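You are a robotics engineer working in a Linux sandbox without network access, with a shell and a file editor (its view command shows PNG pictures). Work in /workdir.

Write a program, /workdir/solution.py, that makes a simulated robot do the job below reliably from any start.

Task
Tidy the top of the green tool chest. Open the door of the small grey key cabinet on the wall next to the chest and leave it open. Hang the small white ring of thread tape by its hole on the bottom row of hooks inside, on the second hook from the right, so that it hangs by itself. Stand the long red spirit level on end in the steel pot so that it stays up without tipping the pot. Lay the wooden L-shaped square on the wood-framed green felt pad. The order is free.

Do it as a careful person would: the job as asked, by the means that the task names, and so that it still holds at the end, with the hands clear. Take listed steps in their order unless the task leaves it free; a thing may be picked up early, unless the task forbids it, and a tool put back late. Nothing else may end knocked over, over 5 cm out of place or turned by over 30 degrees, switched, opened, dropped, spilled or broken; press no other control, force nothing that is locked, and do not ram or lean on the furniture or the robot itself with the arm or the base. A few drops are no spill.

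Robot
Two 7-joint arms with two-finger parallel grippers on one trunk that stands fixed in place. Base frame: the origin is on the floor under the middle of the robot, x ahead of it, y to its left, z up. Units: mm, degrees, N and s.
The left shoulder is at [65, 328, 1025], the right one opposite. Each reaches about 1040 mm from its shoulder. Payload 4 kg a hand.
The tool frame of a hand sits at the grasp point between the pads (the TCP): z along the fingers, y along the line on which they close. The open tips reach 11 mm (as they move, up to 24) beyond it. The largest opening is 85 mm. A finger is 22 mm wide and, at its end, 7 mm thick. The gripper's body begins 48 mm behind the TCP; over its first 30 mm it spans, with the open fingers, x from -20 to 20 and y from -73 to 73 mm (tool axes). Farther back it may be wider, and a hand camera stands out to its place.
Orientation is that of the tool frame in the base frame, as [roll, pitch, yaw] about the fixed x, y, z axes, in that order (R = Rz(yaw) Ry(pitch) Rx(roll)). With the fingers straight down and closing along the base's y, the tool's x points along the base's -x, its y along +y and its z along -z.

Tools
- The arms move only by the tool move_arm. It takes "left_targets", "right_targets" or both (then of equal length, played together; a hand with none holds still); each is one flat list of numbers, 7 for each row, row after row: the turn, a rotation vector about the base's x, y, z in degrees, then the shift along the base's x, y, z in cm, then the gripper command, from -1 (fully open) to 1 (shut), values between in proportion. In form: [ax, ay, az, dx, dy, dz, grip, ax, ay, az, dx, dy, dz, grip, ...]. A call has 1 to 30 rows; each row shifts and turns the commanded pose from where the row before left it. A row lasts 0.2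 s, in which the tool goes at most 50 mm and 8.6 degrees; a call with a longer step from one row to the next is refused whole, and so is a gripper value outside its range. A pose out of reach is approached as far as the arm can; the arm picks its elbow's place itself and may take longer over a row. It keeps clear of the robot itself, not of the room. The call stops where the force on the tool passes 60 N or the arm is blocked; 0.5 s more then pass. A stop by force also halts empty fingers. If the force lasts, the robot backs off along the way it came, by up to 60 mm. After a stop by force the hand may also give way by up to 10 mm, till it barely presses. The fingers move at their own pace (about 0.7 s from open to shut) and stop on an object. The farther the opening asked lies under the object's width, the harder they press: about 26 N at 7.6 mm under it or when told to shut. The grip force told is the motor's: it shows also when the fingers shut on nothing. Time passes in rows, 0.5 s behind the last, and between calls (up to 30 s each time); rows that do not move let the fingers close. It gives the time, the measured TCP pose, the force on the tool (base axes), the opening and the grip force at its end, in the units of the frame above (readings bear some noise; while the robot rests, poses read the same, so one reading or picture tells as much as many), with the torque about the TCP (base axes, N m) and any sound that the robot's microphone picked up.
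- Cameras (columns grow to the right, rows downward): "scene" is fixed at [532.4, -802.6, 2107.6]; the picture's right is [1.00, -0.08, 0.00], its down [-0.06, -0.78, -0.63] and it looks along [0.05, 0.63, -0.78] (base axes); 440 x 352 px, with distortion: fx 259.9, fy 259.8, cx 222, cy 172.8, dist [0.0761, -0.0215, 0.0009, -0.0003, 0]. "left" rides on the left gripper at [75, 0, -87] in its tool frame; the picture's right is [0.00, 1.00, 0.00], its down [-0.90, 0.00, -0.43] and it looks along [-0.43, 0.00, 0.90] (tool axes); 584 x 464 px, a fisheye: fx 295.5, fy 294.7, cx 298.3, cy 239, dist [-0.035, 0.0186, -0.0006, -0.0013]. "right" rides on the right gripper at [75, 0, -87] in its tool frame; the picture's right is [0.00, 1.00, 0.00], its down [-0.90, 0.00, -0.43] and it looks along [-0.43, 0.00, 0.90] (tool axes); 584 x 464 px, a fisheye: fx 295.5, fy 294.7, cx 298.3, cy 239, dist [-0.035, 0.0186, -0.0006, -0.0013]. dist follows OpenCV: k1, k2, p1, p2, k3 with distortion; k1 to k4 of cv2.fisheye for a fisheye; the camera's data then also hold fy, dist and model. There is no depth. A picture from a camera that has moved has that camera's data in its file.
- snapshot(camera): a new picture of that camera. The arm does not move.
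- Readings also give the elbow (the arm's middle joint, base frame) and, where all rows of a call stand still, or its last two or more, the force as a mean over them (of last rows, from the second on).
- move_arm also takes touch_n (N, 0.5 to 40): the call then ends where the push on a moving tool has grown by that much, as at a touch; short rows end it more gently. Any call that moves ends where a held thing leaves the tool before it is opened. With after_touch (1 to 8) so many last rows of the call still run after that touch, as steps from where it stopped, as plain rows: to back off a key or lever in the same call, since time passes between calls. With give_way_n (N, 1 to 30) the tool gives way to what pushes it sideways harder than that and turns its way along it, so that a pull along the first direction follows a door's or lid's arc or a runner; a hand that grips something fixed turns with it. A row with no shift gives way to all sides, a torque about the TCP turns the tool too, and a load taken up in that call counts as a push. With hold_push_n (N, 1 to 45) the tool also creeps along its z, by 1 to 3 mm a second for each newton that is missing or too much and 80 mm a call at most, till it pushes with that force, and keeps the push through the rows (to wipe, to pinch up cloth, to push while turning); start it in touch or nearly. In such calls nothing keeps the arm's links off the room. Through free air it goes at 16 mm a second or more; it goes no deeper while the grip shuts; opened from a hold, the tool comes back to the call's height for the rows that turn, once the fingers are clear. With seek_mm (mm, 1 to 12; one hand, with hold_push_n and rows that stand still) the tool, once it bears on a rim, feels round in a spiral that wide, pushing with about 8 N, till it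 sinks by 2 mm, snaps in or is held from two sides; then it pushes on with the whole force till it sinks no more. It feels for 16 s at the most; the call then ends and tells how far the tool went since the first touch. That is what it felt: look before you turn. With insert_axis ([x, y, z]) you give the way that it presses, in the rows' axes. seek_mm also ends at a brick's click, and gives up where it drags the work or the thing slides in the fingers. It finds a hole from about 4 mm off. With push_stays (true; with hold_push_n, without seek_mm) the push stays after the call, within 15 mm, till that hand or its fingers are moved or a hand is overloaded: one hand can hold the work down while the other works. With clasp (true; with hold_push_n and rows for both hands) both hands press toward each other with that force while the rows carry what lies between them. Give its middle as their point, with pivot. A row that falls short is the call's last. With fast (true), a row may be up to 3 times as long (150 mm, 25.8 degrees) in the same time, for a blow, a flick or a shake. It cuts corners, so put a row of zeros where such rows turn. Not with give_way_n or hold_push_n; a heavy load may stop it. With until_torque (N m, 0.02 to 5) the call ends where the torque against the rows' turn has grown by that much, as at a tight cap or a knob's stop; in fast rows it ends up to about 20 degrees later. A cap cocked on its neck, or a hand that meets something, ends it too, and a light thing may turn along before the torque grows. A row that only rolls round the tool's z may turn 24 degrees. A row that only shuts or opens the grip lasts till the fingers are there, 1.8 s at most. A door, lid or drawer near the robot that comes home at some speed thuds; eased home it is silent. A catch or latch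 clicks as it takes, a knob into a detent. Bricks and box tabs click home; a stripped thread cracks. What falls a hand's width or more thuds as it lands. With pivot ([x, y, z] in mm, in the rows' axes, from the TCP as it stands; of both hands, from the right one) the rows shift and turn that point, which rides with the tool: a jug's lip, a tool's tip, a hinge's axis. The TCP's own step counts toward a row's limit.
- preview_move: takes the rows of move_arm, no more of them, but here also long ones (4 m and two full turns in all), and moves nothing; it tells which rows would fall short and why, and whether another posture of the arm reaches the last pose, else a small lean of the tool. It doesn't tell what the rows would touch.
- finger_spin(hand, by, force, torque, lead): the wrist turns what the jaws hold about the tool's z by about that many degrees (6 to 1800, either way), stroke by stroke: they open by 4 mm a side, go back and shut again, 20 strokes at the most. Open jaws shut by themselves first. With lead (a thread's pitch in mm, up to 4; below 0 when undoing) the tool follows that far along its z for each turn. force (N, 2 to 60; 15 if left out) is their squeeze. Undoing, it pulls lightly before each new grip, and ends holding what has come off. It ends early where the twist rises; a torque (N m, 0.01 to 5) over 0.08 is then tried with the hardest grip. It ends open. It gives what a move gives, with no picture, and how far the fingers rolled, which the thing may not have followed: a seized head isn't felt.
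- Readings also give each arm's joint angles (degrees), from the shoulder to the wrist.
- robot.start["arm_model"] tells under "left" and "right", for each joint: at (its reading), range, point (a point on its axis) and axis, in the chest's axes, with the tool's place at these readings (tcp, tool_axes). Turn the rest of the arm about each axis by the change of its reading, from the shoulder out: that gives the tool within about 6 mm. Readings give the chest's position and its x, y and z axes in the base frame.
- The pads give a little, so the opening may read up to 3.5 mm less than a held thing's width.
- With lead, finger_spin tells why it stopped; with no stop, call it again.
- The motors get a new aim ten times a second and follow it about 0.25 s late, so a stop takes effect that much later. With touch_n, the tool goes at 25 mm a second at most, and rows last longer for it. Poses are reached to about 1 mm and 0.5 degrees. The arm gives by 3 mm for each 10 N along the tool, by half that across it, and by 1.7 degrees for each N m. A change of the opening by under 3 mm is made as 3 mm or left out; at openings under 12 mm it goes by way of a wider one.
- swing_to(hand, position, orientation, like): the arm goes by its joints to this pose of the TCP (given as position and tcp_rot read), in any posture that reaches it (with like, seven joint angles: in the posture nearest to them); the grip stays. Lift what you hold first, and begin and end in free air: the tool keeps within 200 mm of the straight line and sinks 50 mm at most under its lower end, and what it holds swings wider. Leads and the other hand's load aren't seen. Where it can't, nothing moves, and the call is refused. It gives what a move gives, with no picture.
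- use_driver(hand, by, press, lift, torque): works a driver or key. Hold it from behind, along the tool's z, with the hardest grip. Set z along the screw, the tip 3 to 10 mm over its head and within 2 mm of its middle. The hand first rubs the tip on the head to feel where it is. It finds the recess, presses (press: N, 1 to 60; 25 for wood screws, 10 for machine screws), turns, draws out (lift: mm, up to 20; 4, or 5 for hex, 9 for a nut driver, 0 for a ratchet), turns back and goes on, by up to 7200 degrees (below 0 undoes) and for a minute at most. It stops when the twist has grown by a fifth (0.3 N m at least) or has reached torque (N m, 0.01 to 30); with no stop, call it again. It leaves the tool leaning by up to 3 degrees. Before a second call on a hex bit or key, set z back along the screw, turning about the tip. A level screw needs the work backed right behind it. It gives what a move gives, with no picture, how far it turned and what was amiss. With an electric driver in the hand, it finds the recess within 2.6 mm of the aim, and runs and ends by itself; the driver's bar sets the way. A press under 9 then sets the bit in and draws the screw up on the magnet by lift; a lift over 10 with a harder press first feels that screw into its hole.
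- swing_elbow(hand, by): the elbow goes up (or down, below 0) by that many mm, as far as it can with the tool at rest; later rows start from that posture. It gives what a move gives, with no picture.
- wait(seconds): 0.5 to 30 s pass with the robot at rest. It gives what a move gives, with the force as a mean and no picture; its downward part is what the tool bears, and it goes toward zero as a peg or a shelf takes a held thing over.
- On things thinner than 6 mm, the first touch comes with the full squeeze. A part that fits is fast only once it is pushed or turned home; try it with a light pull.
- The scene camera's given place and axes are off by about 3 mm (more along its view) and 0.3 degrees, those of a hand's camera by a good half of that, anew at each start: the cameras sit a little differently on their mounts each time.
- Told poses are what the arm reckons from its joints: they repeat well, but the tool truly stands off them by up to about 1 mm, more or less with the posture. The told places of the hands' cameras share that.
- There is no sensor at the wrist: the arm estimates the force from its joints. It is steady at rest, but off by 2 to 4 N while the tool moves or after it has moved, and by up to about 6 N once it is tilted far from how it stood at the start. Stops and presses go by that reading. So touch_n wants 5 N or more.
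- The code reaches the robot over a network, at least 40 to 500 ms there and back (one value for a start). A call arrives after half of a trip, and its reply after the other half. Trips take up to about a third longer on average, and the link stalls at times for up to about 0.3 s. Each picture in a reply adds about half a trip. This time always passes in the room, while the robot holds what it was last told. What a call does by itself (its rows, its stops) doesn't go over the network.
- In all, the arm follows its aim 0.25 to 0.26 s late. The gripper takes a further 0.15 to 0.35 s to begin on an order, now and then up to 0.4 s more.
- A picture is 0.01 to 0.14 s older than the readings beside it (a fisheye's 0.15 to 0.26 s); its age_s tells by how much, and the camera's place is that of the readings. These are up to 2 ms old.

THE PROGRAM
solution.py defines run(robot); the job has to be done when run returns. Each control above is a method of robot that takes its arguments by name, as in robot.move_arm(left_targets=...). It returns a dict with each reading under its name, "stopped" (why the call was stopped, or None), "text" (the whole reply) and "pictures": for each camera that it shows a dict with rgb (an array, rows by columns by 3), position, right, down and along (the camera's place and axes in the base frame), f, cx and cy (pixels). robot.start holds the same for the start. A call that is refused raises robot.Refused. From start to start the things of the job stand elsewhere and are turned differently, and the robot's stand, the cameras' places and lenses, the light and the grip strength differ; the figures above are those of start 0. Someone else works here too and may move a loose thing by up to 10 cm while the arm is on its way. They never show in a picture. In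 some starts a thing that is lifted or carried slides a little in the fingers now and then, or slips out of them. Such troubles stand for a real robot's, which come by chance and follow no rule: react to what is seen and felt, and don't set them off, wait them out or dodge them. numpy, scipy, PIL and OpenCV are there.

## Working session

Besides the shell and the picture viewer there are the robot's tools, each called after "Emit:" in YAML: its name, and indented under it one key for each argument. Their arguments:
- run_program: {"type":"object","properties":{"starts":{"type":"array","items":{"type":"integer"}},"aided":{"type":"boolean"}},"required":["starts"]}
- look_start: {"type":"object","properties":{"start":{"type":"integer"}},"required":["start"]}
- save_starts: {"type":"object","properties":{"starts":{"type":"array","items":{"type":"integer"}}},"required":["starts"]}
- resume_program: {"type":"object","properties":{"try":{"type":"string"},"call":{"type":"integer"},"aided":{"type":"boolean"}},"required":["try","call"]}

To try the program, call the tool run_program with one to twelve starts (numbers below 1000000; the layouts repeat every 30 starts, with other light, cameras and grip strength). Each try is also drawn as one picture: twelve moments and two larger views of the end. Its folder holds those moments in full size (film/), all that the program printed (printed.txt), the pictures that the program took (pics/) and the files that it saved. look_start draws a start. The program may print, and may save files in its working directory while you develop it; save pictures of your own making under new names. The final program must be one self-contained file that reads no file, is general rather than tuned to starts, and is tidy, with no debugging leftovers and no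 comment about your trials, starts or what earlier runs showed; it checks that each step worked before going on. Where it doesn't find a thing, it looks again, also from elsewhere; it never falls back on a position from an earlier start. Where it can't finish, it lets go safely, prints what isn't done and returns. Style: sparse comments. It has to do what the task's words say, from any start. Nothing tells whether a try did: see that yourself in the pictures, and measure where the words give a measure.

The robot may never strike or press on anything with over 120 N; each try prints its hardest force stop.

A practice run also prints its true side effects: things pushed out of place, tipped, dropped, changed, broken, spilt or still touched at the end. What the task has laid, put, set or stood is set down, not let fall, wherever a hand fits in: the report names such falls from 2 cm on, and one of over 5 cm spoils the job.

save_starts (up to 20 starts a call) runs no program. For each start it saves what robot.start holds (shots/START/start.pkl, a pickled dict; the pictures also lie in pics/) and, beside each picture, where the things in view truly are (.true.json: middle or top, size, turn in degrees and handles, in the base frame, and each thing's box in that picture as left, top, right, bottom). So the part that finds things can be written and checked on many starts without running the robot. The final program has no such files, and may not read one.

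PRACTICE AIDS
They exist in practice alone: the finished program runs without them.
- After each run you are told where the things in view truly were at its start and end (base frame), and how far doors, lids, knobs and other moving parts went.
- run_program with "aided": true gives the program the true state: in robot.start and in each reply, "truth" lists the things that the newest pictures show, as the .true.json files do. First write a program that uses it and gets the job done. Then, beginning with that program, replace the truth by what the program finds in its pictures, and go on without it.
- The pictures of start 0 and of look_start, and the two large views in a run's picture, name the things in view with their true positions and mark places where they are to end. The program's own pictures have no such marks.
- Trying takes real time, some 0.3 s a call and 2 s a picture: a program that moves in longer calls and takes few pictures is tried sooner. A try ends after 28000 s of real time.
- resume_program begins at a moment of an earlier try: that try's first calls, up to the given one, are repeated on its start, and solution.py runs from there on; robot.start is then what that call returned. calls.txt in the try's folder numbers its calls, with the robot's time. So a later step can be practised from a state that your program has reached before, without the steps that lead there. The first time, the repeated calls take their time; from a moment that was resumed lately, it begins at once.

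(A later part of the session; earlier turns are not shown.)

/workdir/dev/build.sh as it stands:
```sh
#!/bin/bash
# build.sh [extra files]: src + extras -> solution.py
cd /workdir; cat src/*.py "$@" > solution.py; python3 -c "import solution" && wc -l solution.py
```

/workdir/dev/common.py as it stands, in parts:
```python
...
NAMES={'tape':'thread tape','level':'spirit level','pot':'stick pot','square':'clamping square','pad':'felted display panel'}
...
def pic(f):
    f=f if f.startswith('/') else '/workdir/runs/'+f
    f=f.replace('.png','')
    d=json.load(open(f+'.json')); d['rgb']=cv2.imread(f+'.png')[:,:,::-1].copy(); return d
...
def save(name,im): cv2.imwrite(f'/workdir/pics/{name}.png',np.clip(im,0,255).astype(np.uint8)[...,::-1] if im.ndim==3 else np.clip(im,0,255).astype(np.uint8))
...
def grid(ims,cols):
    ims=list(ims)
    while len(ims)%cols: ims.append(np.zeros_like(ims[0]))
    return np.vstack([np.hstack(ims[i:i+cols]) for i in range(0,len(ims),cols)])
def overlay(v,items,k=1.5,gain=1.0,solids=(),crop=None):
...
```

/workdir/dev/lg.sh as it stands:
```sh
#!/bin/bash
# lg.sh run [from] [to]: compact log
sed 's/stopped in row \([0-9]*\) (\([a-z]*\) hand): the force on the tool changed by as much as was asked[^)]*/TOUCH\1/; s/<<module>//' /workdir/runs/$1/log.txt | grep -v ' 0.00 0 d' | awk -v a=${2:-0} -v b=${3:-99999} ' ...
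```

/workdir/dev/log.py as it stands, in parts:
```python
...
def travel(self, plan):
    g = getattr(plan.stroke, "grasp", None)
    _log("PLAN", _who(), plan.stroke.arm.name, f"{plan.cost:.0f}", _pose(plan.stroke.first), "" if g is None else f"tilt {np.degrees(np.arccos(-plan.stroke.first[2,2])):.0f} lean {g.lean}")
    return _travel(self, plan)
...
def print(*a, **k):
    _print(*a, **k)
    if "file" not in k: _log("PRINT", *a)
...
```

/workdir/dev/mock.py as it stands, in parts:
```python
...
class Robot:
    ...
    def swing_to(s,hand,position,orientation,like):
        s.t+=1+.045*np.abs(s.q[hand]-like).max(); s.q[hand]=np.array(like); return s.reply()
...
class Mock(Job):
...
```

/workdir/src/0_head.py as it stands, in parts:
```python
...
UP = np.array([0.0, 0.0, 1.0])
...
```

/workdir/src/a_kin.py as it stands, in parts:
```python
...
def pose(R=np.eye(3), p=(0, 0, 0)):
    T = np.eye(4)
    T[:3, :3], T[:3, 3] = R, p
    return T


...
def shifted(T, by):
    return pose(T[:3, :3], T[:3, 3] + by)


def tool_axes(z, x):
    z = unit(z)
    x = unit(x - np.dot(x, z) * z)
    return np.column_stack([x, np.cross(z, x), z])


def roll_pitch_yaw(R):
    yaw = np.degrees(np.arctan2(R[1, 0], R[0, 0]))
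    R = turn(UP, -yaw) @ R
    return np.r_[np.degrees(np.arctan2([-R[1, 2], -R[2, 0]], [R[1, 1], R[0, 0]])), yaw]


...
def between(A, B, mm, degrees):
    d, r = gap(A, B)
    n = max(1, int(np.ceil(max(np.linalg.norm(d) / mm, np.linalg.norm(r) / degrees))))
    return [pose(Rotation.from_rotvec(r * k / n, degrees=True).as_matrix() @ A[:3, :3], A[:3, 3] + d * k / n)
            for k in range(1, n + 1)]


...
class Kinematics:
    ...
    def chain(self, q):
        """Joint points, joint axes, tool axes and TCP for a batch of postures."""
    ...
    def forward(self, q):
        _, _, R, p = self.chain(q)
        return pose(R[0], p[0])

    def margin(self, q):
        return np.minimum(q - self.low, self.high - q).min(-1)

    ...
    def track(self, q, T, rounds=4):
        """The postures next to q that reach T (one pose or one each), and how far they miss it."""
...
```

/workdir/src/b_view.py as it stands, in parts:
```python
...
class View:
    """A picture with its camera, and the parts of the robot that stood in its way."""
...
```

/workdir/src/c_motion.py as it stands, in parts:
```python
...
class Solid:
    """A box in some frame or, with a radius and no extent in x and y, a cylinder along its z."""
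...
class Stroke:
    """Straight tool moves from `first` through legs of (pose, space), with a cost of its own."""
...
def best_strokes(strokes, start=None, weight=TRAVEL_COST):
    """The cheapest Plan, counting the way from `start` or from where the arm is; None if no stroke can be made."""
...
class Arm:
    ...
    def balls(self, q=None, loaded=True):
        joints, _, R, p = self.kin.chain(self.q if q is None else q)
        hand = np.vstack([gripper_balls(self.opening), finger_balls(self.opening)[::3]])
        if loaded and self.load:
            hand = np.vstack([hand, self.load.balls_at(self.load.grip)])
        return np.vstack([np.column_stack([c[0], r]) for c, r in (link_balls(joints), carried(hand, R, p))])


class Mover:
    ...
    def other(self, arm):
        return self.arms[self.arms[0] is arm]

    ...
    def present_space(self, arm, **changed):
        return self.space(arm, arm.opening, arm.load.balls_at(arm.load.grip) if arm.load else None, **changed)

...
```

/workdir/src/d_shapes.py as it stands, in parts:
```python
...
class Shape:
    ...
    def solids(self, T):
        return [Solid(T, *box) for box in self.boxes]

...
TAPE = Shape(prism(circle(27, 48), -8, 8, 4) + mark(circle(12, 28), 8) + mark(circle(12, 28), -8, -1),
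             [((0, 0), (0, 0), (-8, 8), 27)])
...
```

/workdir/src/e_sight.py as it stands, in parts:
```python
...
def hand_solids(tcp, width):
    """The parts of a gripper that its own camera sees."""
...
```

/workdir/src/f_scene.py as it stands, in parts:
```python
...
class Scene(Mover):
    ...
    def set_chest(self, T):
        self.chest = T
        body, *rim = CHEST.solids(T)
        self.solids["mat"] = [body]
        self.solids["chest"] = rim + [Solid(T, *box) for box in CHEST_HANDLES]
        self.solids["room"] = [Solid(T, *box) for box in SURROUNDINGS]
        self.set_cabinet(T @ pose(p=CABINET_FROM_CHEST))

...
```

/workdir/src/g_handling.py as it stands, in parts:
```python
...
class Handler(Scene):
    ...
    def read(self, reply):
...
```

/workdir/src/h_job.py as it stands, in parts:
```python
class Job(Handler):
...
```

```bash
cd /workdir && dev/lg.sh 015_start12 | grep -vE ' sw |grip<' | cut -c1-150; cat runs/015_*/log.txt | grep -o 'off [0-9]* elbow [0-9]*' | sort -k4 -n | tail -12 | tr '\n' ';'; cat runs/015_*/log.txt | grep -c ' sw '; cat runs/015_*/log.txt | grep REFUSED
```

```text
[  0.0 c0]     fit FINGERS __init__ 0.92 146 d [-2.4  2.6  2.2] [0. 0. 0.]
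[  0.0 c0]     fit FINGERS __init__ 0.90 142 d [ 0.4 -0.7  1.7] [0. 0. 0.]
[  0.0 c0]   cabinet [ 682.9  434.3 1480. ] [-0. -0. 45.]
[  0.0 c0] PLAN chest_views<survey right 30 [ 622.8 -204.9 1277.7] [-180.   -28.7  -10.3] 
[ 13.9 c6]   PIC 6 right picture<chest_views
[ 13.9 c6]     TRUE tape [863.   0. 968.] 45.0 0
[ 13.9 c6]     TRUE level [ 718. -286.  986.] 45.0 0
[ 13.9 c6]     TRUE pot [ 655. -115. 1025.] -1.0 0
[ 13.9 c6]     TRUE square [ 556. -256.  969.] -39.0 0
[ 13.9 c6]     TRUE pad [ 992. -199.  969.] -106.0 0
[ 13.9 c6]     fit CHEST survey 0.90 242 d [-3.4  2.9  0. ] [ 0.   0.  -0.1]
[ 13.9 c6]   cabinet [ 680.6  437.4 1480. ] [-0.  -0.  44.9]
[ 13.9 c6]   search level [ 718.4 -287.1  985.6] [90.  -0.  44.8]
[ 13.9 c6]   search pot [ 654.9 -115.2 1025.1] [-0.  -0.  44.9]
[ 13.9 c6]   search pad [ 993.3 -199.9  969.2] [-0.  -0.  73.8]
[ 13.9 c6]   search tape [864.7  -0.7 967.9] [-0.  -0.  44.9]
[ 13.9 c6] PLAN chest_views<survey right 19 [ 732.   -20.4 1155.6] [-180.   -35.5  -10.4] 
[ 22.1 c9]   PIC 9 right picture<chest_views
[ 22.1 c9]     fit CHEST survey 0.95 402 d [-1.  -0.6  0. ] [ 0.  0. -0.]
[ 22.1 c9]   cabinet [ 679.6  436.8 1480. ] [-0.  -0.  44.9]
[ 22.1 c9]   search level [ 718.4 -287.1  985.6] [90.  -0.  44.8]
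[ 22.1 c9]   search pot [ 654.9 -115.2 1025.1] [-0.  -0.  44.9]
[ 22.1 c9]   search pad [ 993.3 -199.9  969.2] [-0.  -0.  73.8]
[ 22.1 c9]   search tape [864.7  -0.7 967.9] [-0.  -0.  44.9]
[ 22.1 c9] PLAN chest_views<survey right 5 [ 510.2 -216.  1228.3] [-180.   -27.4  -45.1] 
[ 26.8 c12]   PIC 12 right picture<chest_views
[ 26.8 c12]     fit CHEST survey 0.95 630 d [0.7 0.3 0. ] [0. 0. 0.]
[ 26.8 c12]   cabinet [ 679.8  437.  1480. ] [-0. -0. 45.]
[ 26.8 c12]   search level [ 718.4 -287.1  985.6] [90.  -0.  44.8]
[ 26.8 c12]   search pot [ 654.9 -115.2 1025.1] [-0.  -0.  44.9]
[ 26.8 c12]   search pad [ 993.3 -199.9  969.2] [-0.  -0.  73.8]
[ 26.8 c12]   search square [ 555.8 -257.3  968.7] [ -0.   -0.  -39.4]
[ 26.8 c12]   search tape [864.7  -0.7 967.9] [-0.  -0.  44.9]
[ 26.8 c12] PLAN cabinet_views<find_cabinet right 10 [ 602.1  126.7 1436.6] [   0.   -82.7 -131.8] 
[ 38.1 c17]   PIC 17 right picture<cabinet_views
[ 38.1 c17] PLAN cabinet_views<find_cabinet right 4 [ 651.9   86.4 1378.7] [   0.   -70.3 -117.8] 
[ 38.1 c17] REFUSED swing_to it found no way there; nothing moved [ 31.3  27.8  19.   86.3  44.5 -65.6 -52.5]
[ 43.6 c21]   PIC 21 right picture<cabinet_views
[ 43.6 c21] PLAN cabinet_views<find_cabinet right 8 [ 548.8  159.5 1489.8] [-180.   -86.5   35.4] 
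[ 52.1 c25]   PIC 25 right picture<cabinet_views
[ 52.1 c25] PRINT open_door: the key cabinet was not found
[ 52.1 c25] PLAN cabinet_views<find_cabinet right 4 [ 602.1  126.7 1436.6] [   0.   -82.7 -131.8] 
[ 58.3 c28]   PIC 28 right picture<cabinet_views
[ 58.3 c28]   cabinet [ 680.6  435.4 1479.8] [-0. -0. 45.]
[ 61.7 c29] PLAN pull_door<open_door left 40 [ 772.9  199.7 1443.8] [-90.  -0. -60.] 
[ 78.7 c35]   mv l pull_door<open_door 1 [-0.3  0.3  0.2] p [ 772.2  200.  1443.8] F [ 1.3 -0.6 -0.4] o 62.4 
[ 82.1 c36]   mv l pull_door<open_door 3 [61.4 34.6 -0. ] p [ 834.1  235.  1443.3] F [ 0.  -1.8 -1. ] o 62.4 
[ 90.4 c38]   mv l pull_door<open_door 30 [-304.6   -7.1    0.1] p [ 528.   223.8 1444. ] F [-2.  -3.6  3.3] o 33.3 
[ 93.2 c39]   mv l pull_door<open_door 10 [-73.4  80.1   0. ] p [ 452.4  303.5 1444.2] F [-8.7 -3.9  1.5] o 33.3 
[ 97.2 c41]   mv l pull_door<open_door 5 [-61.3  33.8  -0.2] p [ 394.7  342.2 1444.1] F [-1.5  0.8  1.4] o 62.0 
[ 97.2 c41] PLAN cabinet_views<open_door left 15 [ 602.9  125.1 1436.4] [   0.   -82.7 -131.8] 
[111.8 c49]   PIC 49 left picture<cabinet_views
[111.8 c49]     fit LEAF measure_door<open_door 0.93 56 d [ 2.2 -0.5 -1.4] [0.  0.  1.2]
[111.8 c49]   door 97.84312326035918
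[111.8 c49]     fit HOOK_RAILS measure_hooks<open_door 0.77 426 d [1.8 4.  1.3] [0.  0.  0.1]
[111.8 c49]   cabinet [ 682.4  439.4 1481.1] [-0. -0. 45.]
[117.2 c50] PLAN take<hang_tape left 15 [ 831.6   -0.7 1054.5] [180. -42.   0.] tilt 42 lean 0
[124.4 c54]   PIC 54 left picture<take
[124.4 c54]     fit LEVEL update<confirm 0.97 28 d [-1.6  1.6 -0.1] [ 0.   0.  -0.3]
[124.4 c54]     fit PAD update<confirm 0.98 145 d [-1.3 -0.1 -0. ] [ 0.  0. -0.]
[124.4 c54]     fit TAPE update<confirm 1.00 84 d [-1.4 -0.5 -0.2] [0. 0. 0.]
[125.4 c55]   mv l take<hang_tape 1 [-1.2 -0.5 -0.3] p [ 830.5   -1.8 1054.4] F [-2.6 -0.6  1.3] o 85.1 
[129.0 c56]   mv l take<hang_tape 4 [ 26.7   0.6 -70.1] p [856.7  -0.6 983.9] F [-0.7 -0.3  1.9] o 85.1 
[130.1 c58]   PIC 58 left picture<take
[130.1 c58]     fit LEVEL update<confirm 1.00 13 d [ 1.4 -1.5  0. ] [0.  0.  0.4]
[130.1 c58]     fit PAD update<confirm 0.86 69 d [-0.1  0.4 -0. ] [0.  0.  0.2]
[130.1 c58]     fit TAPE update<confirm 1.00 76 d [-0.5  0.3 -0.6] [0. 0. 0.]
[134.4 c60]   mv l take<hang_tape 9 [-26.7  -0.2  70.3] p [ 830.    -1.6 1055.1] F [-1.9 -0.5 -0.8] o 53.5 
[135.5 c62]   PIC 62 left picture<take
[135.5 c62]     TRUE held tape in tool [-7.1 -0.5 14.6] [ 835.   -1. 1039.] {'yaw': 45.0, 'tilt': 0, 'foot_top_z': [1031.0, 1047.0]}
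[135.5 c62]   grip tape [-9.3 -0.  18.1] [-146.   -29.3  -54.1]
[135.5 c62] PLAN carry<hang_tape left 31 [ 777.9  252.9 1377.6] [ -27.8  -42.8 -115.3] 
[144.6 c67]   PIC 67 left picture<hang_tape
[144.6 c67]     TRUE held tape in tool [-6.9 -0.4 15.4] [ 790.  263. 1383.] {'yaw': 137.0, 'tilt': 91, 'foot_top_z': [1347.0, 1419.0]}
[144.6 c67]   grip tape [-9.1 -0.  19.8] [-143.2  -31.   -55.5]
[144.6 c67]     fit HOOK_RAILS measure_hooks<hang_tape 0.80 293 d [-0.5 -1.4 -0.2] [ 0.  0. -0.]
[144.6 c67]   cabinet [ 681.9  438.  1480.9] [-0. -0. 45.]
[146.6 c68]   mv l hang_tape 6 [43.2 43.3 -2.4] p [ 821.7  296.1 1375.5] F [ 2.2 -1.5  1.6] o 53.5 
[147.7 c70]   PIC 70 left picture<hang_tape
[147.7 c70]     TRUE held tape in tool [-6.8 -0.8 15.1] [ 833.  306. 1382.] {'yaw': 143.0, 'tilt': 94, 'foot_top_z': [1346.0, 1418.0]}
[147.7 c70]   grip tape [-8.9 -0.  19.3] [-141.2  -32.1  -56.5]
[147.7 c70]     fit HOOK_RAILS measure_hooks<hang_tape 0.71 291 d [-0.  -0.6 -0.4] [ 0.  0. -0.]
[147.7 c70]   cabinet [ 681.9  437.4 1480.5] [-0. -0. 45.]
[151.1 c71]   mv l hang_tape 13 [24.7 24.8 -1.4] p [ 846.9  321.1 1374. ] F [-0.3  0.2  1.7] o 53.5 
[152.9 c72]   mv l hang_tape 6 [-1.  -0.2 -5.6] p [ 844.4  321.7 1370. ] F [1.6 0.3 4.3] o 53.5 
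[156.8 c74]   mv l release<hang_tape 9 [-69.7 -68.9   2.1] p [ 776.   252.3 1370.5] F [ 2.5 -1.1  1.4] o 66.3 
[157.9 c76]   PIC 76 left picture<hang_tape
[157.9 c76]     TRUE tape [ 860.  332. 1372.] 127.0 84
[157.9 c76]     fit TAPE check_tape<hang_tape 1.00 76 d [4.  2.6 1. ] [-3.3  3.3 -1.1]
[162.9 c77] PLAN take<lay_square right 40 [ 484.5 -257.  1051.2] [-180.   -55.   -39.4] tilt 55 lean 0
[173.3 c82]   PIC 82 right picture<take
[173.3 c82]     fit LEVEL update<confirm 0.98 208 d [ 2.4 -2.8 -0.1] [0.  0.  0.2]
[173.3 c82]     fit PAD update<confirm 0.79 96 d [ 5.2 -1.2  0.1] [ 0.   0.  -0.5]
[173.3 c82]     fit SQUARE update<confirm 0.91 79 d [ 1.2 -0.8 -0.1] [0.  0.  0.4]
[174.3 c83]   mv r take<lay_square 1 [ 1.  -1.1 -0.3] p [ 485.3 -258.  1051.4] F [-0.1  1.1  0.4] o 62.4 
[177.9 c84]   mv r take<lay_square 4 [ 27.3 -22.1 -66.8] p [ 512.2 -280.2  984.4] F [0.1 1.  0.8] o 62.4 
[178.9 c86]   PIC 86 right picture<take
[178.9 c86]     fit LEVEL update<confirm 0.94 164 d [ 0.1 -0.9 -0.4] [-0.  -0.  -0.1]
[178.9 c86]     fit PAD update<confirm 0.51 27 d [-0.6 -0.9 -0. ] [0.  0.  0.5]
[178.9 c86]     fit SQUARE update<confirm 0.95 72 d [-1.6  0.8 -0.3] [ 0.  0. -0.]
[183.5 c88]   mv r take<lay_square 9 [-26.7  21.8  66.7] p [ 485.9 -258.2 1050.6] F [ 1.4  0.7 -0.7] o 30.0 
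[184.6 c90]   PIC 90 right picture<take
[184.6 c90]     TRUE held square in tool [ -1.2 -45.   24. ] [ 529. -235. 1036.] {'yaw': -39.0, 'tilt': 0, 'foot_top_z': [1027.0, 1045.0]}
[184.6 c90]   grip square [ -8.4 -45.   28.7] [-180.   -62.9   -0. ]
[184.6 c90] PLAN carry<lay_square right 37 [ 914.9 -232.4 1110.2] [180.  -62.9  -1.5] 
[192.0 c94]   PIC 94 right picture<lay_square
[192.0 c94]     TRUE held square in tool [ -1.8 -44.7  25.2] [ 938. -188. 1097.] {'yaw': -2.0, 'tilt': 8, 'foot_top_z': [1080.0, 1115.0]}
[192.0 c94]   grip square [ -6.5 -45.   27.6] [-180.   -60.7   -0. ]
[192.0 c94]     fit PAD update<confirm 1.00 51 d [-3.8  1.6  0.1] [0.  0.  0.1]
[194.4 c95]   mv r lay_square 4 [ 59.6  -0.3 -78.5] p [ 974.5 -233.1 1031.3] F [ 1.7 -0.6 -0.2] o 30.0 
[195.9 c96]   mv r lower<lay_square 1 [  0.1   0.7 -18.9] p [ 974.3 -231.3 1013.1] F [ 1.9  0.  -0.4] o 30.0 
[198.7 c97]   mv r lower<lay_square 17 [  0.3  -1.1 -16.7] p [ 974.  -232.9 1006.5] F [0.9 1.5 2.3] o 30.0 TOUCH11
[202.9 c99]   mv r release<lay_square 10 [-60.1   1.9 103.3] p [ 914.4 -230.4 1110. ] F [2. 1. 0.] o 62.0 
[203.9 c101]   PIC 101 right picture<lay_square
[203.9 c101]     TRUE square [ 996. -188.  987.] -2.0 0
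[203.9 c101]     fit SQUARE check_square<lay_square 0.95 87 d [ 0.8 -0.6 -0.4] [ 0.  -0.3 -0.8]
[203.9 c101] PRINT lay_square: the square does not lie on the pad
[203.9 c101] PLAN chest_views<locate right 23 [ 619.2 -202.1 1277.7] [180.  -28.7 -10.3] 
[210.0 c105]   PIC 105 right picture<chest_views
[210.0 c105]     fit LEVEL update<locate 0.95 201 d [-0.8  2.1 -0. ] [0.  0.  0.2]
[210.0 c105]     fit POT update<locate 0.91 41 d [0.2 0.2 0. ] [0. 0. 0.]
[210.0 c105]     fit PAD update<locate 0.91 134 d [ 0.2 -0.8  0. ] [0.  0.  0.1]
[210.0 c105] PLAN chest_views<locate right 19 [ 731.6  -20.7 1155.6] [180.  -35.5 -10.3] 
[215.4 c108]   PIC 108 right picture<chest_views
[215.4 c108]     fit LEVEL update<locate 0.94 167 d [-1.1 -0.9 -0.1] [0. 0. 0.]
[215.4 c108]     fit PAD update<locate 0.88 126 d [-1.2 -0.2 -0. ] [0. 0. 0.]
[215.4 c108] PLAN chest_views<locate right 4 [ 510.9 -215.9 1228.3] [-180.   -27.4  -45. ] 
[221.5 c111]   PIC 111 right picture<chest_views
[221.5 c111]     fit LEVEL update<locate 0.95 203 d [1.4 0.  0. ] [-0. -0. -0.]
[221.5 c111]     fit POT update<locate 1.00 60 d [-0.6 -0.7  0.1] [0. 0. 0.]
[221.5 c111]     fit PAD update<locate 0.78 116 d [ 1.2 -0.5  0. ] [0. 0. 0.]
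[221.5 c111] PLAN chest_views<locate right 19 [ 769.6  -89.  1175.3] [-180.   -44.3  -22.8] 
[227.5 c114]   PIC 114 right picture<chest_views
[227.5 c114]     fit LEVEL update<locate 0.94 166 d [-1.2  0.1 -0.1] [ 0. -0.  0.]
[227.5 c114]     fit PAD update<locate 0.91 134 d [-0.7  0.5  0.1] [0. 0. 0.]
[227.5 c114] PLAN chest_views<locate right 3 [ 634.7 -311.4 1177.2] [-180.  -30.  -45.] 
[234.2 c117]   PIC 117 right picture<chest_views
[234.2 c117]     fit LEVEL update<locate 0.99 189 d [0.9 0.6 0. ] [ 0. -0.  0.]
[234.2 c117]     fit PAD update<locate 0.78 115 d [ 0.6 -0.5  0.1] [ 0.  0. -0.]
[234.2 c117] PLAN chest_views<locate right 10 [ 596.   -82.  1181.2] [166.5 -25.8  -6. ] 
[241.7 c120]   PIC 120 right picture<chest_views
[241.7 c120]     fit LEVEL update<locate 0.94 202 d [-0.5 -1.2 -0.1] [-0.   0.  -0.1]
[241.7 c120]     fit POT update<locate 1.00 60 d [-0.1  0.1  0.1] [0. 0. 0.]
[241.7 c120]     fit PAD update<locate 0.87 52 d [-0.9 -0.1  0. ] [ 0.  0. -0.]
[241.7 c120] PRINT lay_square: the square was not found
[241.7 c120] PLAN chest_views<locate right 19 [ 619.2 -202.1 1277.7] [180.  -28.7 -10.3] 
[249.3 c123]   PIC 123 right picture<chest_views
[249.3 c123]     fit LEVEL update<locate 0.95 201 d [ 0.6  0.8 -0. ] [ 0. -0.  0.]
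[249.3 c123]     fit POT update<locate 0.91 41 d [0.8 0.4 0. ] [0. 0. 0.]
[249.3 c123]     fit PAD update<locate 0.91 134 d [0.9 0.6 0. ] [0. 0. 0.]
[249.3 c123] PLAN chest_views<locate right 19 [ 731.6  -20.7 1155.6] [180.  -35.5 -10.3] 
[254.8 c126]   PIC 126 right picture<chest_views
[254.8 c126]     fit LEVEL update<locate 0.94 167 d [-1.2 -0.4 -0.1] [0. 0. 0.]
[254.8 c126]     fit PAD update<locate 0.88 126 d [-1.3  0.2 -0. ] [0. 0. 0.]
[254.8 c126] PLAN chest_views<locate right 5 [ 510.9 -215.9 1228.3] [-180.   -27.4  -45. ] 
[260.9 c129]   PIC 129 right picture<chest_views
[260.9 c129]     fit LEVEL update<locate 0.95 203 d [1.3 0.2 0. ] [-0.  0. -0.]
[260.9 c129]     fit POT update<locate 1.00 60 d [-0.9 -0.4  0.1] [0. 0. 0.]
[260.9 c129]     fit PAD update<locate 0.78 115 d [ 0.9 -0.6  0. ] [0. 0. 0.]
[260.9 c129] PLAN chest_views<locate right 19 [ 769.6  -89.  1175.3] [-180.   -44.3  -22.8] 
[266.9 c132]   PIC 132 right picture<chest_views
[266.9 c132]     fit LEVEL update<locate 0.92 163 d [-1.1  0.1 -0. ] [ 0. -0.  0.]
[266.9 c132]     fit PAD update<locate 0.91 134 d [-0.4  0.6  0.1] [ 0.  0. -0.]
[266.9 c132] PLAN chest_views<locate right 3 [ 634.7 -311.4 1177.2] [-180.  -30.  -45.] 
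[273.2 c135]   PIC 135 right picture<chest_views
[273.2 c135]     fit LEVEL update<locate 1.00 196 d [0.8 0.7 0.1] [ 0. -0.  0.]
[273.2 c135]     fit PAD update<locate 0.76 112 d [ 0.3 -0.7  0.1] [ 0.  0. -0.]
[273.2 c135] PLAN chest_views<locate right 10 [ 596.   -82.  1181.2] [166.5 -25.8  -6. ] 
[279.8 c138]   PIC 138 right picture<chest_views
[279.8 c138]     fit LEVEL update<locate 0.93 201 d [-0.2 -1.6 -0. ] [-0.   0.  -0.1]
[279.8 c138]     fit POT update<locate 1.00 60 d [0.1 0.  0.1] [0. 0. 0.]
[279.8 c138]     fit PAD update<locate 0.87 52 d [-0.3 -0.2  0. ] [ 0.   0.  -0.1]
[279.8 c138] PRINT lay_square: the square was not found
[279.8 c138] PLAN chest_views<locate right 19 [ 619.2 -202.1 1277.7] [180.  -28.7 -10.3] 
[286.4 c141]   PIC 141 right picture<chest_views
[286.4 c141]     fit LEVEL update<locate 0.95 201 d [0.5 1.3 0. ] [ 0.  -0.   0.1]
[286.4 c141]     fit POT update<locate 0.89 40 d [0.7 0.5 0. ] [0. 0. 0.]
[286.4 c141]     fit PAD update<locate 0.91 134 d [0.8 1.  0. ] [0.  0.  0.1]
[286.4 c141] PLAN chest_views<locate right 19 [ 731.6  -20.7 1155.6] [180.  -35.5 -10.3] 
[291.2 c144]   PIC 144 right picture<chest_views
[291.2 c144]     fit LEVEL update<locate 0.94 167 d [-1.1 -1.  -0.1] [-0.  0. -0.]
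[291.2 c144]     fit PAD update<locate 0.88 130 d [-1.3 -0.3 -0. ] [ 0.   0.  -0.1]
[291.2 c144] PLAN chest_views<locate right 5 [ 510.9 -215.9 1228.3] [-180.   -27.4  -45. ] 
[296.5 c147]   PIC 147 right picture<chest_views
[296.5 c147]     fit LEVEL update<locate 0.95 203 d [1.5 0.6 0. ] [-0.  0. -0.]
[296.5 c147]     fit POT update<locate 1.00 60 d [-0.8 -0.7  0.1] [0. 0. 0.]
[296.5 c147]     fit PAD update<locate 0.78 116 d [ 0.9 -0.4  0. ] [0.  0.  0.1]
[296.5 c147] PLAN chest_views<locate right 19 [ 769.6  -89.  1175.3] [-180.   -44.3  -22.8] 
[302.6 c150]   PIC 150 right picture<chest_views
[302.6 c150]     fit LEVEL update<locate 0.93 166 d [-1.5  0.1 -0.1] [-0. -0.  0.]
[302.6 c150]     fit PAD update<locate 0.91 134 d [-0.6  0.9  0. ] [0. 0. 0.]
[302.6 c150] PLAN chest_views<locate right 3 [ 634.7 -311.4 1177.2] [-180.  -30.  -45.] 
[308.8 c153]   PIC 153 right picture<chest_views
[308.8 c153]     fit LEVEL update<locate 0.99 199 d [0.9 0.5 0. ] [ 0. -0.  0.]
[308.8 c153]     fit PAD update<locate 0.76 112 d [ 0.3 -1.   0. ] [ 0.  0. -0.]
[308.8 c153] PLAN chest_views<locate right 10 [ 596.   -82.  1181.2] [166.5 -25.8  -6. ] 
[316.0 c156]   PIC 156 right picture<chest_views
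[316.0 c156]     fit LEVEL update<locate 0.93 200 d [-0.2 -1.4 -0. ] [-0.   0.  -0.1]
[316.0 c156]     fit POT update<locate 1.00 60 d [0.1 0.3 0.1] [0. 0. 0.]
[316.0 c156]     fit PAD update<locate 0.87 52 d [-0.2  0.2  0. ] [ 0.   0.  -0.1]
[316.0 c156] PRINT lay_square: the square was not found
[322.7 c157] PLAN take<stand_level right 16 [ 709.8 -296.7 1062.8] [-180.    14.  -135.2] tilt 14 lean 0
[330.5 c161]   PIC 161 right picture<take
[330.5 c161]     fit LEVEL update<confirm 0.99 146 d [1.  3.8 0.2] [ 0. -0.  0.]
[330.5 c161]     fit POT update<confirm 0.34 15 d [0.3 1.9 0. ] [0. 0. 0.]
[330.5 c161]     fit PAD update<confirm 0.64 16 d [-0.9 -0.1 -0. ] [ 0.  0. -0.]
[332.3 c162]   mv r take<stand_level 1 [0.7 3.3 0. ] p [ 710.6 -293.5 1062.9] F [2.8 0.  0.5] o 54.1 
[335.8 c163]   mv r take<stand_level 4 [  6.6   7.  -74.4] p [ 716.8 -285.5  988.7] F [3.2 0.3 0.1] o 54.1 
[336.9 c165]   PIC 165 right picture<take
[336.9 c165]     fit LEVEL update<confirm 0.96 50 d [1.1 1.3 0.5] [-0.  -0.   0.1]
[341.7 c167]   mv r take<stand_level 9 [-6.8 -6.4 74.5] p [ 710.2 -292.7 1063.7] F [ 0.2 -0.1 -5.5] o 22.1 
[342.8 c169]   PIC 169 right picture<take
[342.8 c169]     TRUE held level in tool [0.3 0.5 2.8] [ 710. -292. 1060.] {'yaw': 45.0, 'tilt': 0, 'foot_top_z': [1034.0, 1087.0]}
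[342.8 c169]   grip level [-3.9  0.   5. ] [ -90.   -14.3 -180. ]
off 6 elbow 19;off 4 elbow 22;off 7 elbow 29;off 6 elbow 30;off 6 elbow 34;off 12 elbow 40;off 9 elbow 41;off 7 elbow 42;off 7 elbow 45;off 10 elbow 64;off 21 elbow 118;off 27 elbow 156;131
[ 38.1 c17] REFUSED swing_to it found no way there; nothing moved [ 31.3  27.8  19.   86.3  44.5 -65.6 -52.5]
[ 18.0 c5] REFUSED swing_to it found no way there; nothing moved [-143.7   18.9 -138.2  109.6   38.2  -13.9  -25.8]
[ 58.2 c22] REFUSED swing_to it found no way there; nothing moved [-116.9  -35.7  -45.9  109.6   59.1  -76.5  -94.7]
[100.8 c42] REFUSED swing_to it found no way there; nothing moved [-28.4  30.3 -12.5  87.1  35.8 -52.6 -16.5]
[104.2 c44] REFUSED swing_to it found no way there; nothing moved [-18.8  38.8   0.   86.1  27.4 -83.2  -3.1]
[202.0 c99] REFUSED swing_to it found no way there; nothing moved [ 16.6  77.6 138.8  64.3 161.7 -85.7 -40.6]
[204.0 c100] REFUSED swing_to it found no way there; nothing moved [ 16.6  77.6 138.8  64.3 161.7 -85.7 -40.6]
[ 20.9 c7] REFUSED swing_to it found no way there; nothing moved [-135.    10.3 -135.3  105.3   13.3  -15.2   -6. ]
```

```bash
cd /workdir
cat > dev/e8.py <<'E'

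import pickle
def run(robot):
    j = Job(robot)
    st = robot.start
    k=[t for t in st['truth'] if t['name']=='key cabinet door'][0]; p=np.array(k['pivot'])
    j.set_chest(pose(p=(p[0]-391,p[1]-559,960)))
    j.solids["clutter"] = [Solid(j.chest, (-345, 345), (-235, 235), (0, 140))]
    j.solids["back"] = [Solid(np.eye(4), (-2000, 2000), (640, 2000), (0, 2500))]
    data=[]; rng=np.random.default_rng(1)
    def sw(arm,q):
        T=arm.kin.forward(q); q0=arm.q; o=j.other(arm).q
        try:
            r=robot.swing_to(hand=arm.name, position=T[:3, 3].tolist(), like=q.tolist(), orientation=roll_pitch_yaw(T[:3, :3]).tolist())
            j.read(r); data.append((arm.name,q0,q,arm.q,o,r['stopped'])); return r
        except robot.Refused as e:
            data.append((arm.name,q0,q,None,o,str(e)))
    for n in range(420):
        arm=j.arms[(n//70)%2==0]
        sp=j.present_space(arm); sp.other=j.other(arm).balls(); c0=min(sp(arm.q)[0]-1,55)
        for _ in range(300):
            q=arm.q+rng.uniform(-1,1,7)*rng.choice([15,30,50])
            T=arm.kin.forward(q)
            if arm.kin.margin(q)>10 and q[3]>20 and T[0,3]>250 and 1050<T[2,3]<1600 and sp(np.linspace(arm.q,q,12)).min()>c0: sw(arm,q); break
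    pickle.dump(data,open('swings.pkl','wb'))
    arm=j.arms[1]
    T=pose(tool_axes([1,0,0],UP),(p[0]-150,p[1]-330,1480))
    j.travel(best_strokes([Stroke(arm,T,[(T,j.present_space(arm))])]))
    T2=shifted(T,[260,0,0]); q=arm.q
    for t in between(T,T2,20,5): q=arm.kin.track(q,t)[0][0]
    r=sw(arm,q); print('into the wall:', r['text'][:300] if r else data[-1][-1])
E
dev/build.sh dev/e8.py
```

```text
1631 solution.py
```

Emit:
run_program:
  starts: [4]
  aided: true

```text
start 4: the program ran to its end; ended at 803 s after 425 calls; force stops 0; side effects: none; picture: runs/016_start4/film.png
truly, at the start (base frame, mm): key cabinet door middle [898.0, -321.0, 1480.0], turned to 0.0 degrees (shut 0.0, open 105.0); thread tape middle [710.0, -610.0, 968.0], turned 0.0 degrees; spirit level middle [405.0, -710.0, 986.0], turned 0.0 degrees; stick pot middle [606.0, -560.0, 1025.0], turned 47.0 degrees; clamping square middle [299.0, -590.0, 969.0], turned 179.0 degrees; felted display panel middle [730.0, -740.0, 969.0], turned 0.0 degrees; top tool cabinet drawer middle [500.0, -631.0, 872.0], slid to 0.0 (shut 0.0, open 375.0); back room door middle [508.0, 747.0, 1028.0], turned to 93.0 degrees (shut 0.0, open 100.0)
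truly, at the end (base frame, mm): key cabinet door middle [898.0, -321.0, 1480.0], turned to 0.0 degrees (shut 0.0, open 105.0); thread tape middle [710.0, -610.0, 968.0], turned 0.0 degrees; spirit level middle [405.0, -710.0, 986.0], turned 0.0 degrees; stick pot middle [606.0, -560.0, 1025.0], turned 47.0 degrees; clamping square middle [299.0, -590.0, 969.0], turned 179.0 degrees; felted display panel middle [730.0, -740.0, 969.0], turned 0.0 degrees; first aid cabinet door middle [838.0, 149.0, 1480.0], turned to 0.0 degrees (shut 0.0, open 105.0)
truly, parts that move: key cabinet door turns from 0 (shut) to 105 (open) degrees: 0 at the start, 0 to 0 on the way, 0 at the end; top tool cabinet drawer slides from 0 (shut) to 375 (open) mm: 0 at the start, 0 to 0 on the way, 0 at the end; back room door turns from 0 (shut) to 100 (open) degrees: 93 at the start, 93 to 93 on the way, 93 at the end; second tool cabinet drawer slides from 0 (shut) to 375 (open) mm: 0 at the start, 0 to 0 on the way, 0 at the end; first aid cabinet door turns from 0 (shut) to 105 (open) degrees: 0 at the start, 0 to 0 on the way, 0 at the end
into the wall: it found no way there; nothing moved
```

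```bash
cd /workdir && cat > dev/t21.py <<'E'
exec(open('/workdir/dev/mock.py').read().split("if __name__")[0])
D=pickle.load(open('/workdir/runs/016_start4/swings.pkl','rb'))
r=Robot(4); j=Mock(r,4); A={a.name:a for a in j.arms}
print(len(D),'refused',sum(d[3] is None for d in D))
rows=[]
for h,q0,q,q1,o,msg in D:
    K=A[h].kin; P,_,R,p=K.chain(np.linspace(q0,q,21))
    line=p[0]+np.linspace(0,1,21)[:,None]*(p[-1]-p[0]); sink=min(p[0,2],p[-1,2])-p[:,2].min(); dev=np.linalg.norm(p-line,axis=1).max()
    if q1 is None: print('REF',h[0],q0.round().astype(int),q.round().astype(int),f'sink {sink:.0f} dev {dev:.0f} tcp',p[-1].round(),'elb',P[-1,3].round()); continue
    e=K.chain(q1)[0][0,3]-P[-1,3]; rows.append((np.linalg.norm(e),h,q0,q,q1,e,sink,dev,P[-1,3]))
E_=np.array([x[0] for x in rows]); print('elbow pct',np.percentile(E_,[50,75,90,95,99]))
for x in sorted(rows,key=lambda x:-x[0])[:14]: print(f'{x[0]:.0f}',x[1][0],x[2].round().astype(int),x[3].round().astype(int),(x[4]-x[3]).round().astype(int),x[5].round(),f'sink {x[6]:.0f} dev {x[7]:.0f} elb',x[8].round())
step=np.array([np.abs(x[3]-x[2]).max() for x in rows])
for a,b in ((0,15),(15,30),(30,50)): m=(step>a)&(step<=b); print(a,b,m.sum(),np.percentile(E_[m],[50,90,99]))
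print('mean dz',np.mean([x[5][2] for x in rows]),'frac up',np.mean([x[5][2]>0 for x in rows]))
E
python dev/t21.py | cut -c1-200
```

```text
420 refused 9
REF r [ -63   -3  -67   57  -63   72 -136] [ -67    5  -74   68  -81   63 -133] sink 0 dev 6 tcp [ 468.  -43. 1591.] elb [  63. -363. 1445.]
REF l [ 32   2  11  38 -46  99 -64] [  3  20  15  34 -73  72 -43] sink 0 dev 43 tcp [ 629.  101. 1575.] elb [ 203.  328. 1421.]
REF r [ -11   32    1   61   86 -103    1] [ -1  40 -11  68  78 -94  -8] sink 0 dev 4 tcp [ 586.    3. 1363.] elb [ 328. -342. 1349.]
REF r [ -7  35 -18  51  89 -78   1] [ -1  45 -28  50  78 -84  -3] sink 0 dev 7 tcp [ 590.   30. 1479.] elb [ 355. -342. 1325.]
REF r [ 14  -3  -3  48 142 -92   8] [  1   8  16  50 112 -65 -10] sink 0 dev 33 tcp [ 608. -177. 1577.] elb [ 121. -334. 1441.]
REF r [-28  -8 -22  40 145 -84  42] [-34  28   3  25 105 -77  88] sink 0 dev 30 tcp [ 688. -414. 1553.] elb [ 223. -446. 1395.]
REF l [ 33  20 -33  88 -32 -20 106] [ 30  43 -25  67  -3 -41 115] sink 0 dev 20 tcp [ 699. -240. 1365.] elb [ 307.  193. 1336.]
REF l [ -5  31 -48 110 -12 -37  74] [ 38  60   1  77   9 -78  71] sink 0 dev 93 tcp [ 698. -221. 1153.] elb [ 352.  110. 1233.]
REF l [ 35  30   7  82  38 -59 -36] [ 44  42 -15  80  16 -80 -21] sink 0 dev 26 tcp [ 465. -287. 1419.] elb [ 264.  139. 1339.]
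elbow pct [ 2.4  4.4  7.3  9.8 16.8]
116 l [ -13  -18   18   86  -50   89 -112] [-25 -38  21  92 -48  89 -94] [-26   6  -1   0 -14  18  12] [ 92. -67.  24.] sink 0 dev 9 elb [-177.  228. 1358.]
77 l [ 16  45 -36  48  70 -82  -7] [ 28  59 -50  36  69 -73  -4] [ 11  -6  43   2 -35 -11  -9] [-54. -43.  33.] sink 0 dev 6 elb [ 380.  171. 1246.]
54 l [ -3   8 -24  99 -38  30 -87] [-15  34 -55  59 -85  47 -71] [ 10  -6  25   0 -14  10  -1] [-25. -44.  19.] sink 0 dev 87 elb [ 279.  395. 1379.]
18 l [-107  -15  -83   90  -15   92 -157] [-115   -4  -96   97  -28   92 -153] [ 3 -3  5  0 -2  2  3] [  6. -17.  -2.] sink 7 dev 9 elb [  64.  291. 1444.]
17 r [ -96    4  -85   95  -33   96 -147] [-103   -2  -91   98  -19  105 -138] [ 1 -2  4  0 -1  1  3] [ 4. 16. -1.] sink 0 dev 5 elb [  52. -310. 1445.]
17 l [ 33  20 -33  88 -32 -20 106] [ 20  50 -33  93 -19 -49  91] [ 2 -1  5  0  1  1 -4] [-11. -10.   7.] sink 0 dev 29 elb [ 363.  227. 1298.]
17 r [-109  -10  -85  103  -28   94 -136] [-101   -4  -97  100  -30   98 -138] [ 3 -2  6  0 -1  2  2] [ 1. 17. -2.] sink 0 dev 6 elb [  54. -296. 1445.]
12 l [ 22  48 -28  93 -19 -48  87] [ -7  42 -57 100 -44 -22  64] [ 1 -1  3  0  3  2 -5] [-7. -7.  7.] sink 19 dev 31 elb [ 336.  371. 1340.]
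12 l [  36   29   19  116 -119   68  -81] [  31   34   32  104 -121   82  -94] [-3 -1 -4  0  1 -2  1] [ 1. 12.  3.] sink 0 dev 8 elb [ 265.  213. 1373.]
12 l [ 57   9  61  76 -63  94   2] [ 53  32  59  49 -80  97  17] [-2 -1 -6  0  4 -2  0] [-0. 11.  5.] sink 0 dev 17 elb [ 203.  156. 1380.]
12 l [ 20  32  -6  95  83 -34 -37] [ -1  41 -37  84 133 -37 -61] [ 2 -1  4  0 -4 -2  2] [-6. -9.  5.] sink 3 dev 21 elb [ 331.  340. 1346.]
12 l [ 11  42 -35  80 117 -41 -66] [  0  33 -29  67 127 -34 -52] [ 2 -1  5  0 -4 -1  2] [ -6. -10.   4.] sink 0 dev 18 elb [ 289.  335. 1378.]
12 r [ -48  -16  -45   87  -55   64 -102] [-57 -18 -48 124 -91  56 -98] [ 4  1  2  0  0 -2  0] [ -3. -11.   2.] sink 0 dev 15 elb [ -19. -221. 1424.]
11 l [ 84   8  55  98 -65  56 -10] [ 94   8  64 102 -93  70 -20] [-6 -1 -8  0  1 -2  0] [ 6. 10.  1.] sink 0 dev 11 elb [  65.  266. 1441.]
0 15 271 [ 2.2  6.8 16.7]
15 30 97 [ 3.1  8.2 20.7]
30 50 43 [ 2.5  8.7 36.5]
mean dz 0.5071752201701049 frac up 0.5717761557177615
```

```bash
cd /workdir && cat >> dev/common.py <<'E'
def views(run):
    """aided run: list of (View, record) with the blockers of the hand itself"""
    recs=[]
    with open(f'/workdir/runs/{run}/views.pkl','rb') as f:
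        while True:
            try: recs.append(pickle.load(f))
            except EOFError: break
    files=sorted(glob.glob(f'/workdir/runs/{run}/pics/*.png'),key=lambda f:int(os.path.basename(f).split('_')[0]))[3:]
    assert len(files)==len(recs),(len(files),len(recs))
    out=[]
    for fn,r in zip(files,recs):
        a=r['arms'][r['cam']]; v=View(pic(fn)); v.eye-=a['tcp'][:3,:3]@a['lens']; v.blockers=hand_solids(a['tcp'],a['opening']); v.file=fn
        for n,b in r['arms'].items():
            if n!=r['cam']: v.blockers+=hand_solids(b['tcp'],b['opening'])
        r['true']={k:t for k,n in NAMES.items() for t in r['truth'] if t['name']==n}; r['arm']=a; r['run']=run
        out.append((v,r))
    return out
E
cat > dev/t22.py <<'E'
exec(open('/workdir/dev/common.py').read())
ims=[]
for run in ('015_start27','015_start4','015_start12'):
    V=[(v,r) for v,r in views(run) if r['arm']['load']=='tape'][:3]
    for v,r in V:
        a=r['arm']; T=a['tcp']@a['nominal']; T[:3,3]=r['true']['tape']['centre']
        ims.append(overlay(v,[(TAPE,T)],3,1.5,crop=(T[:3,3],460,460)))
save('m',grid(ims,3))
E
python dev/t22.py
```

```text
(no output)
```

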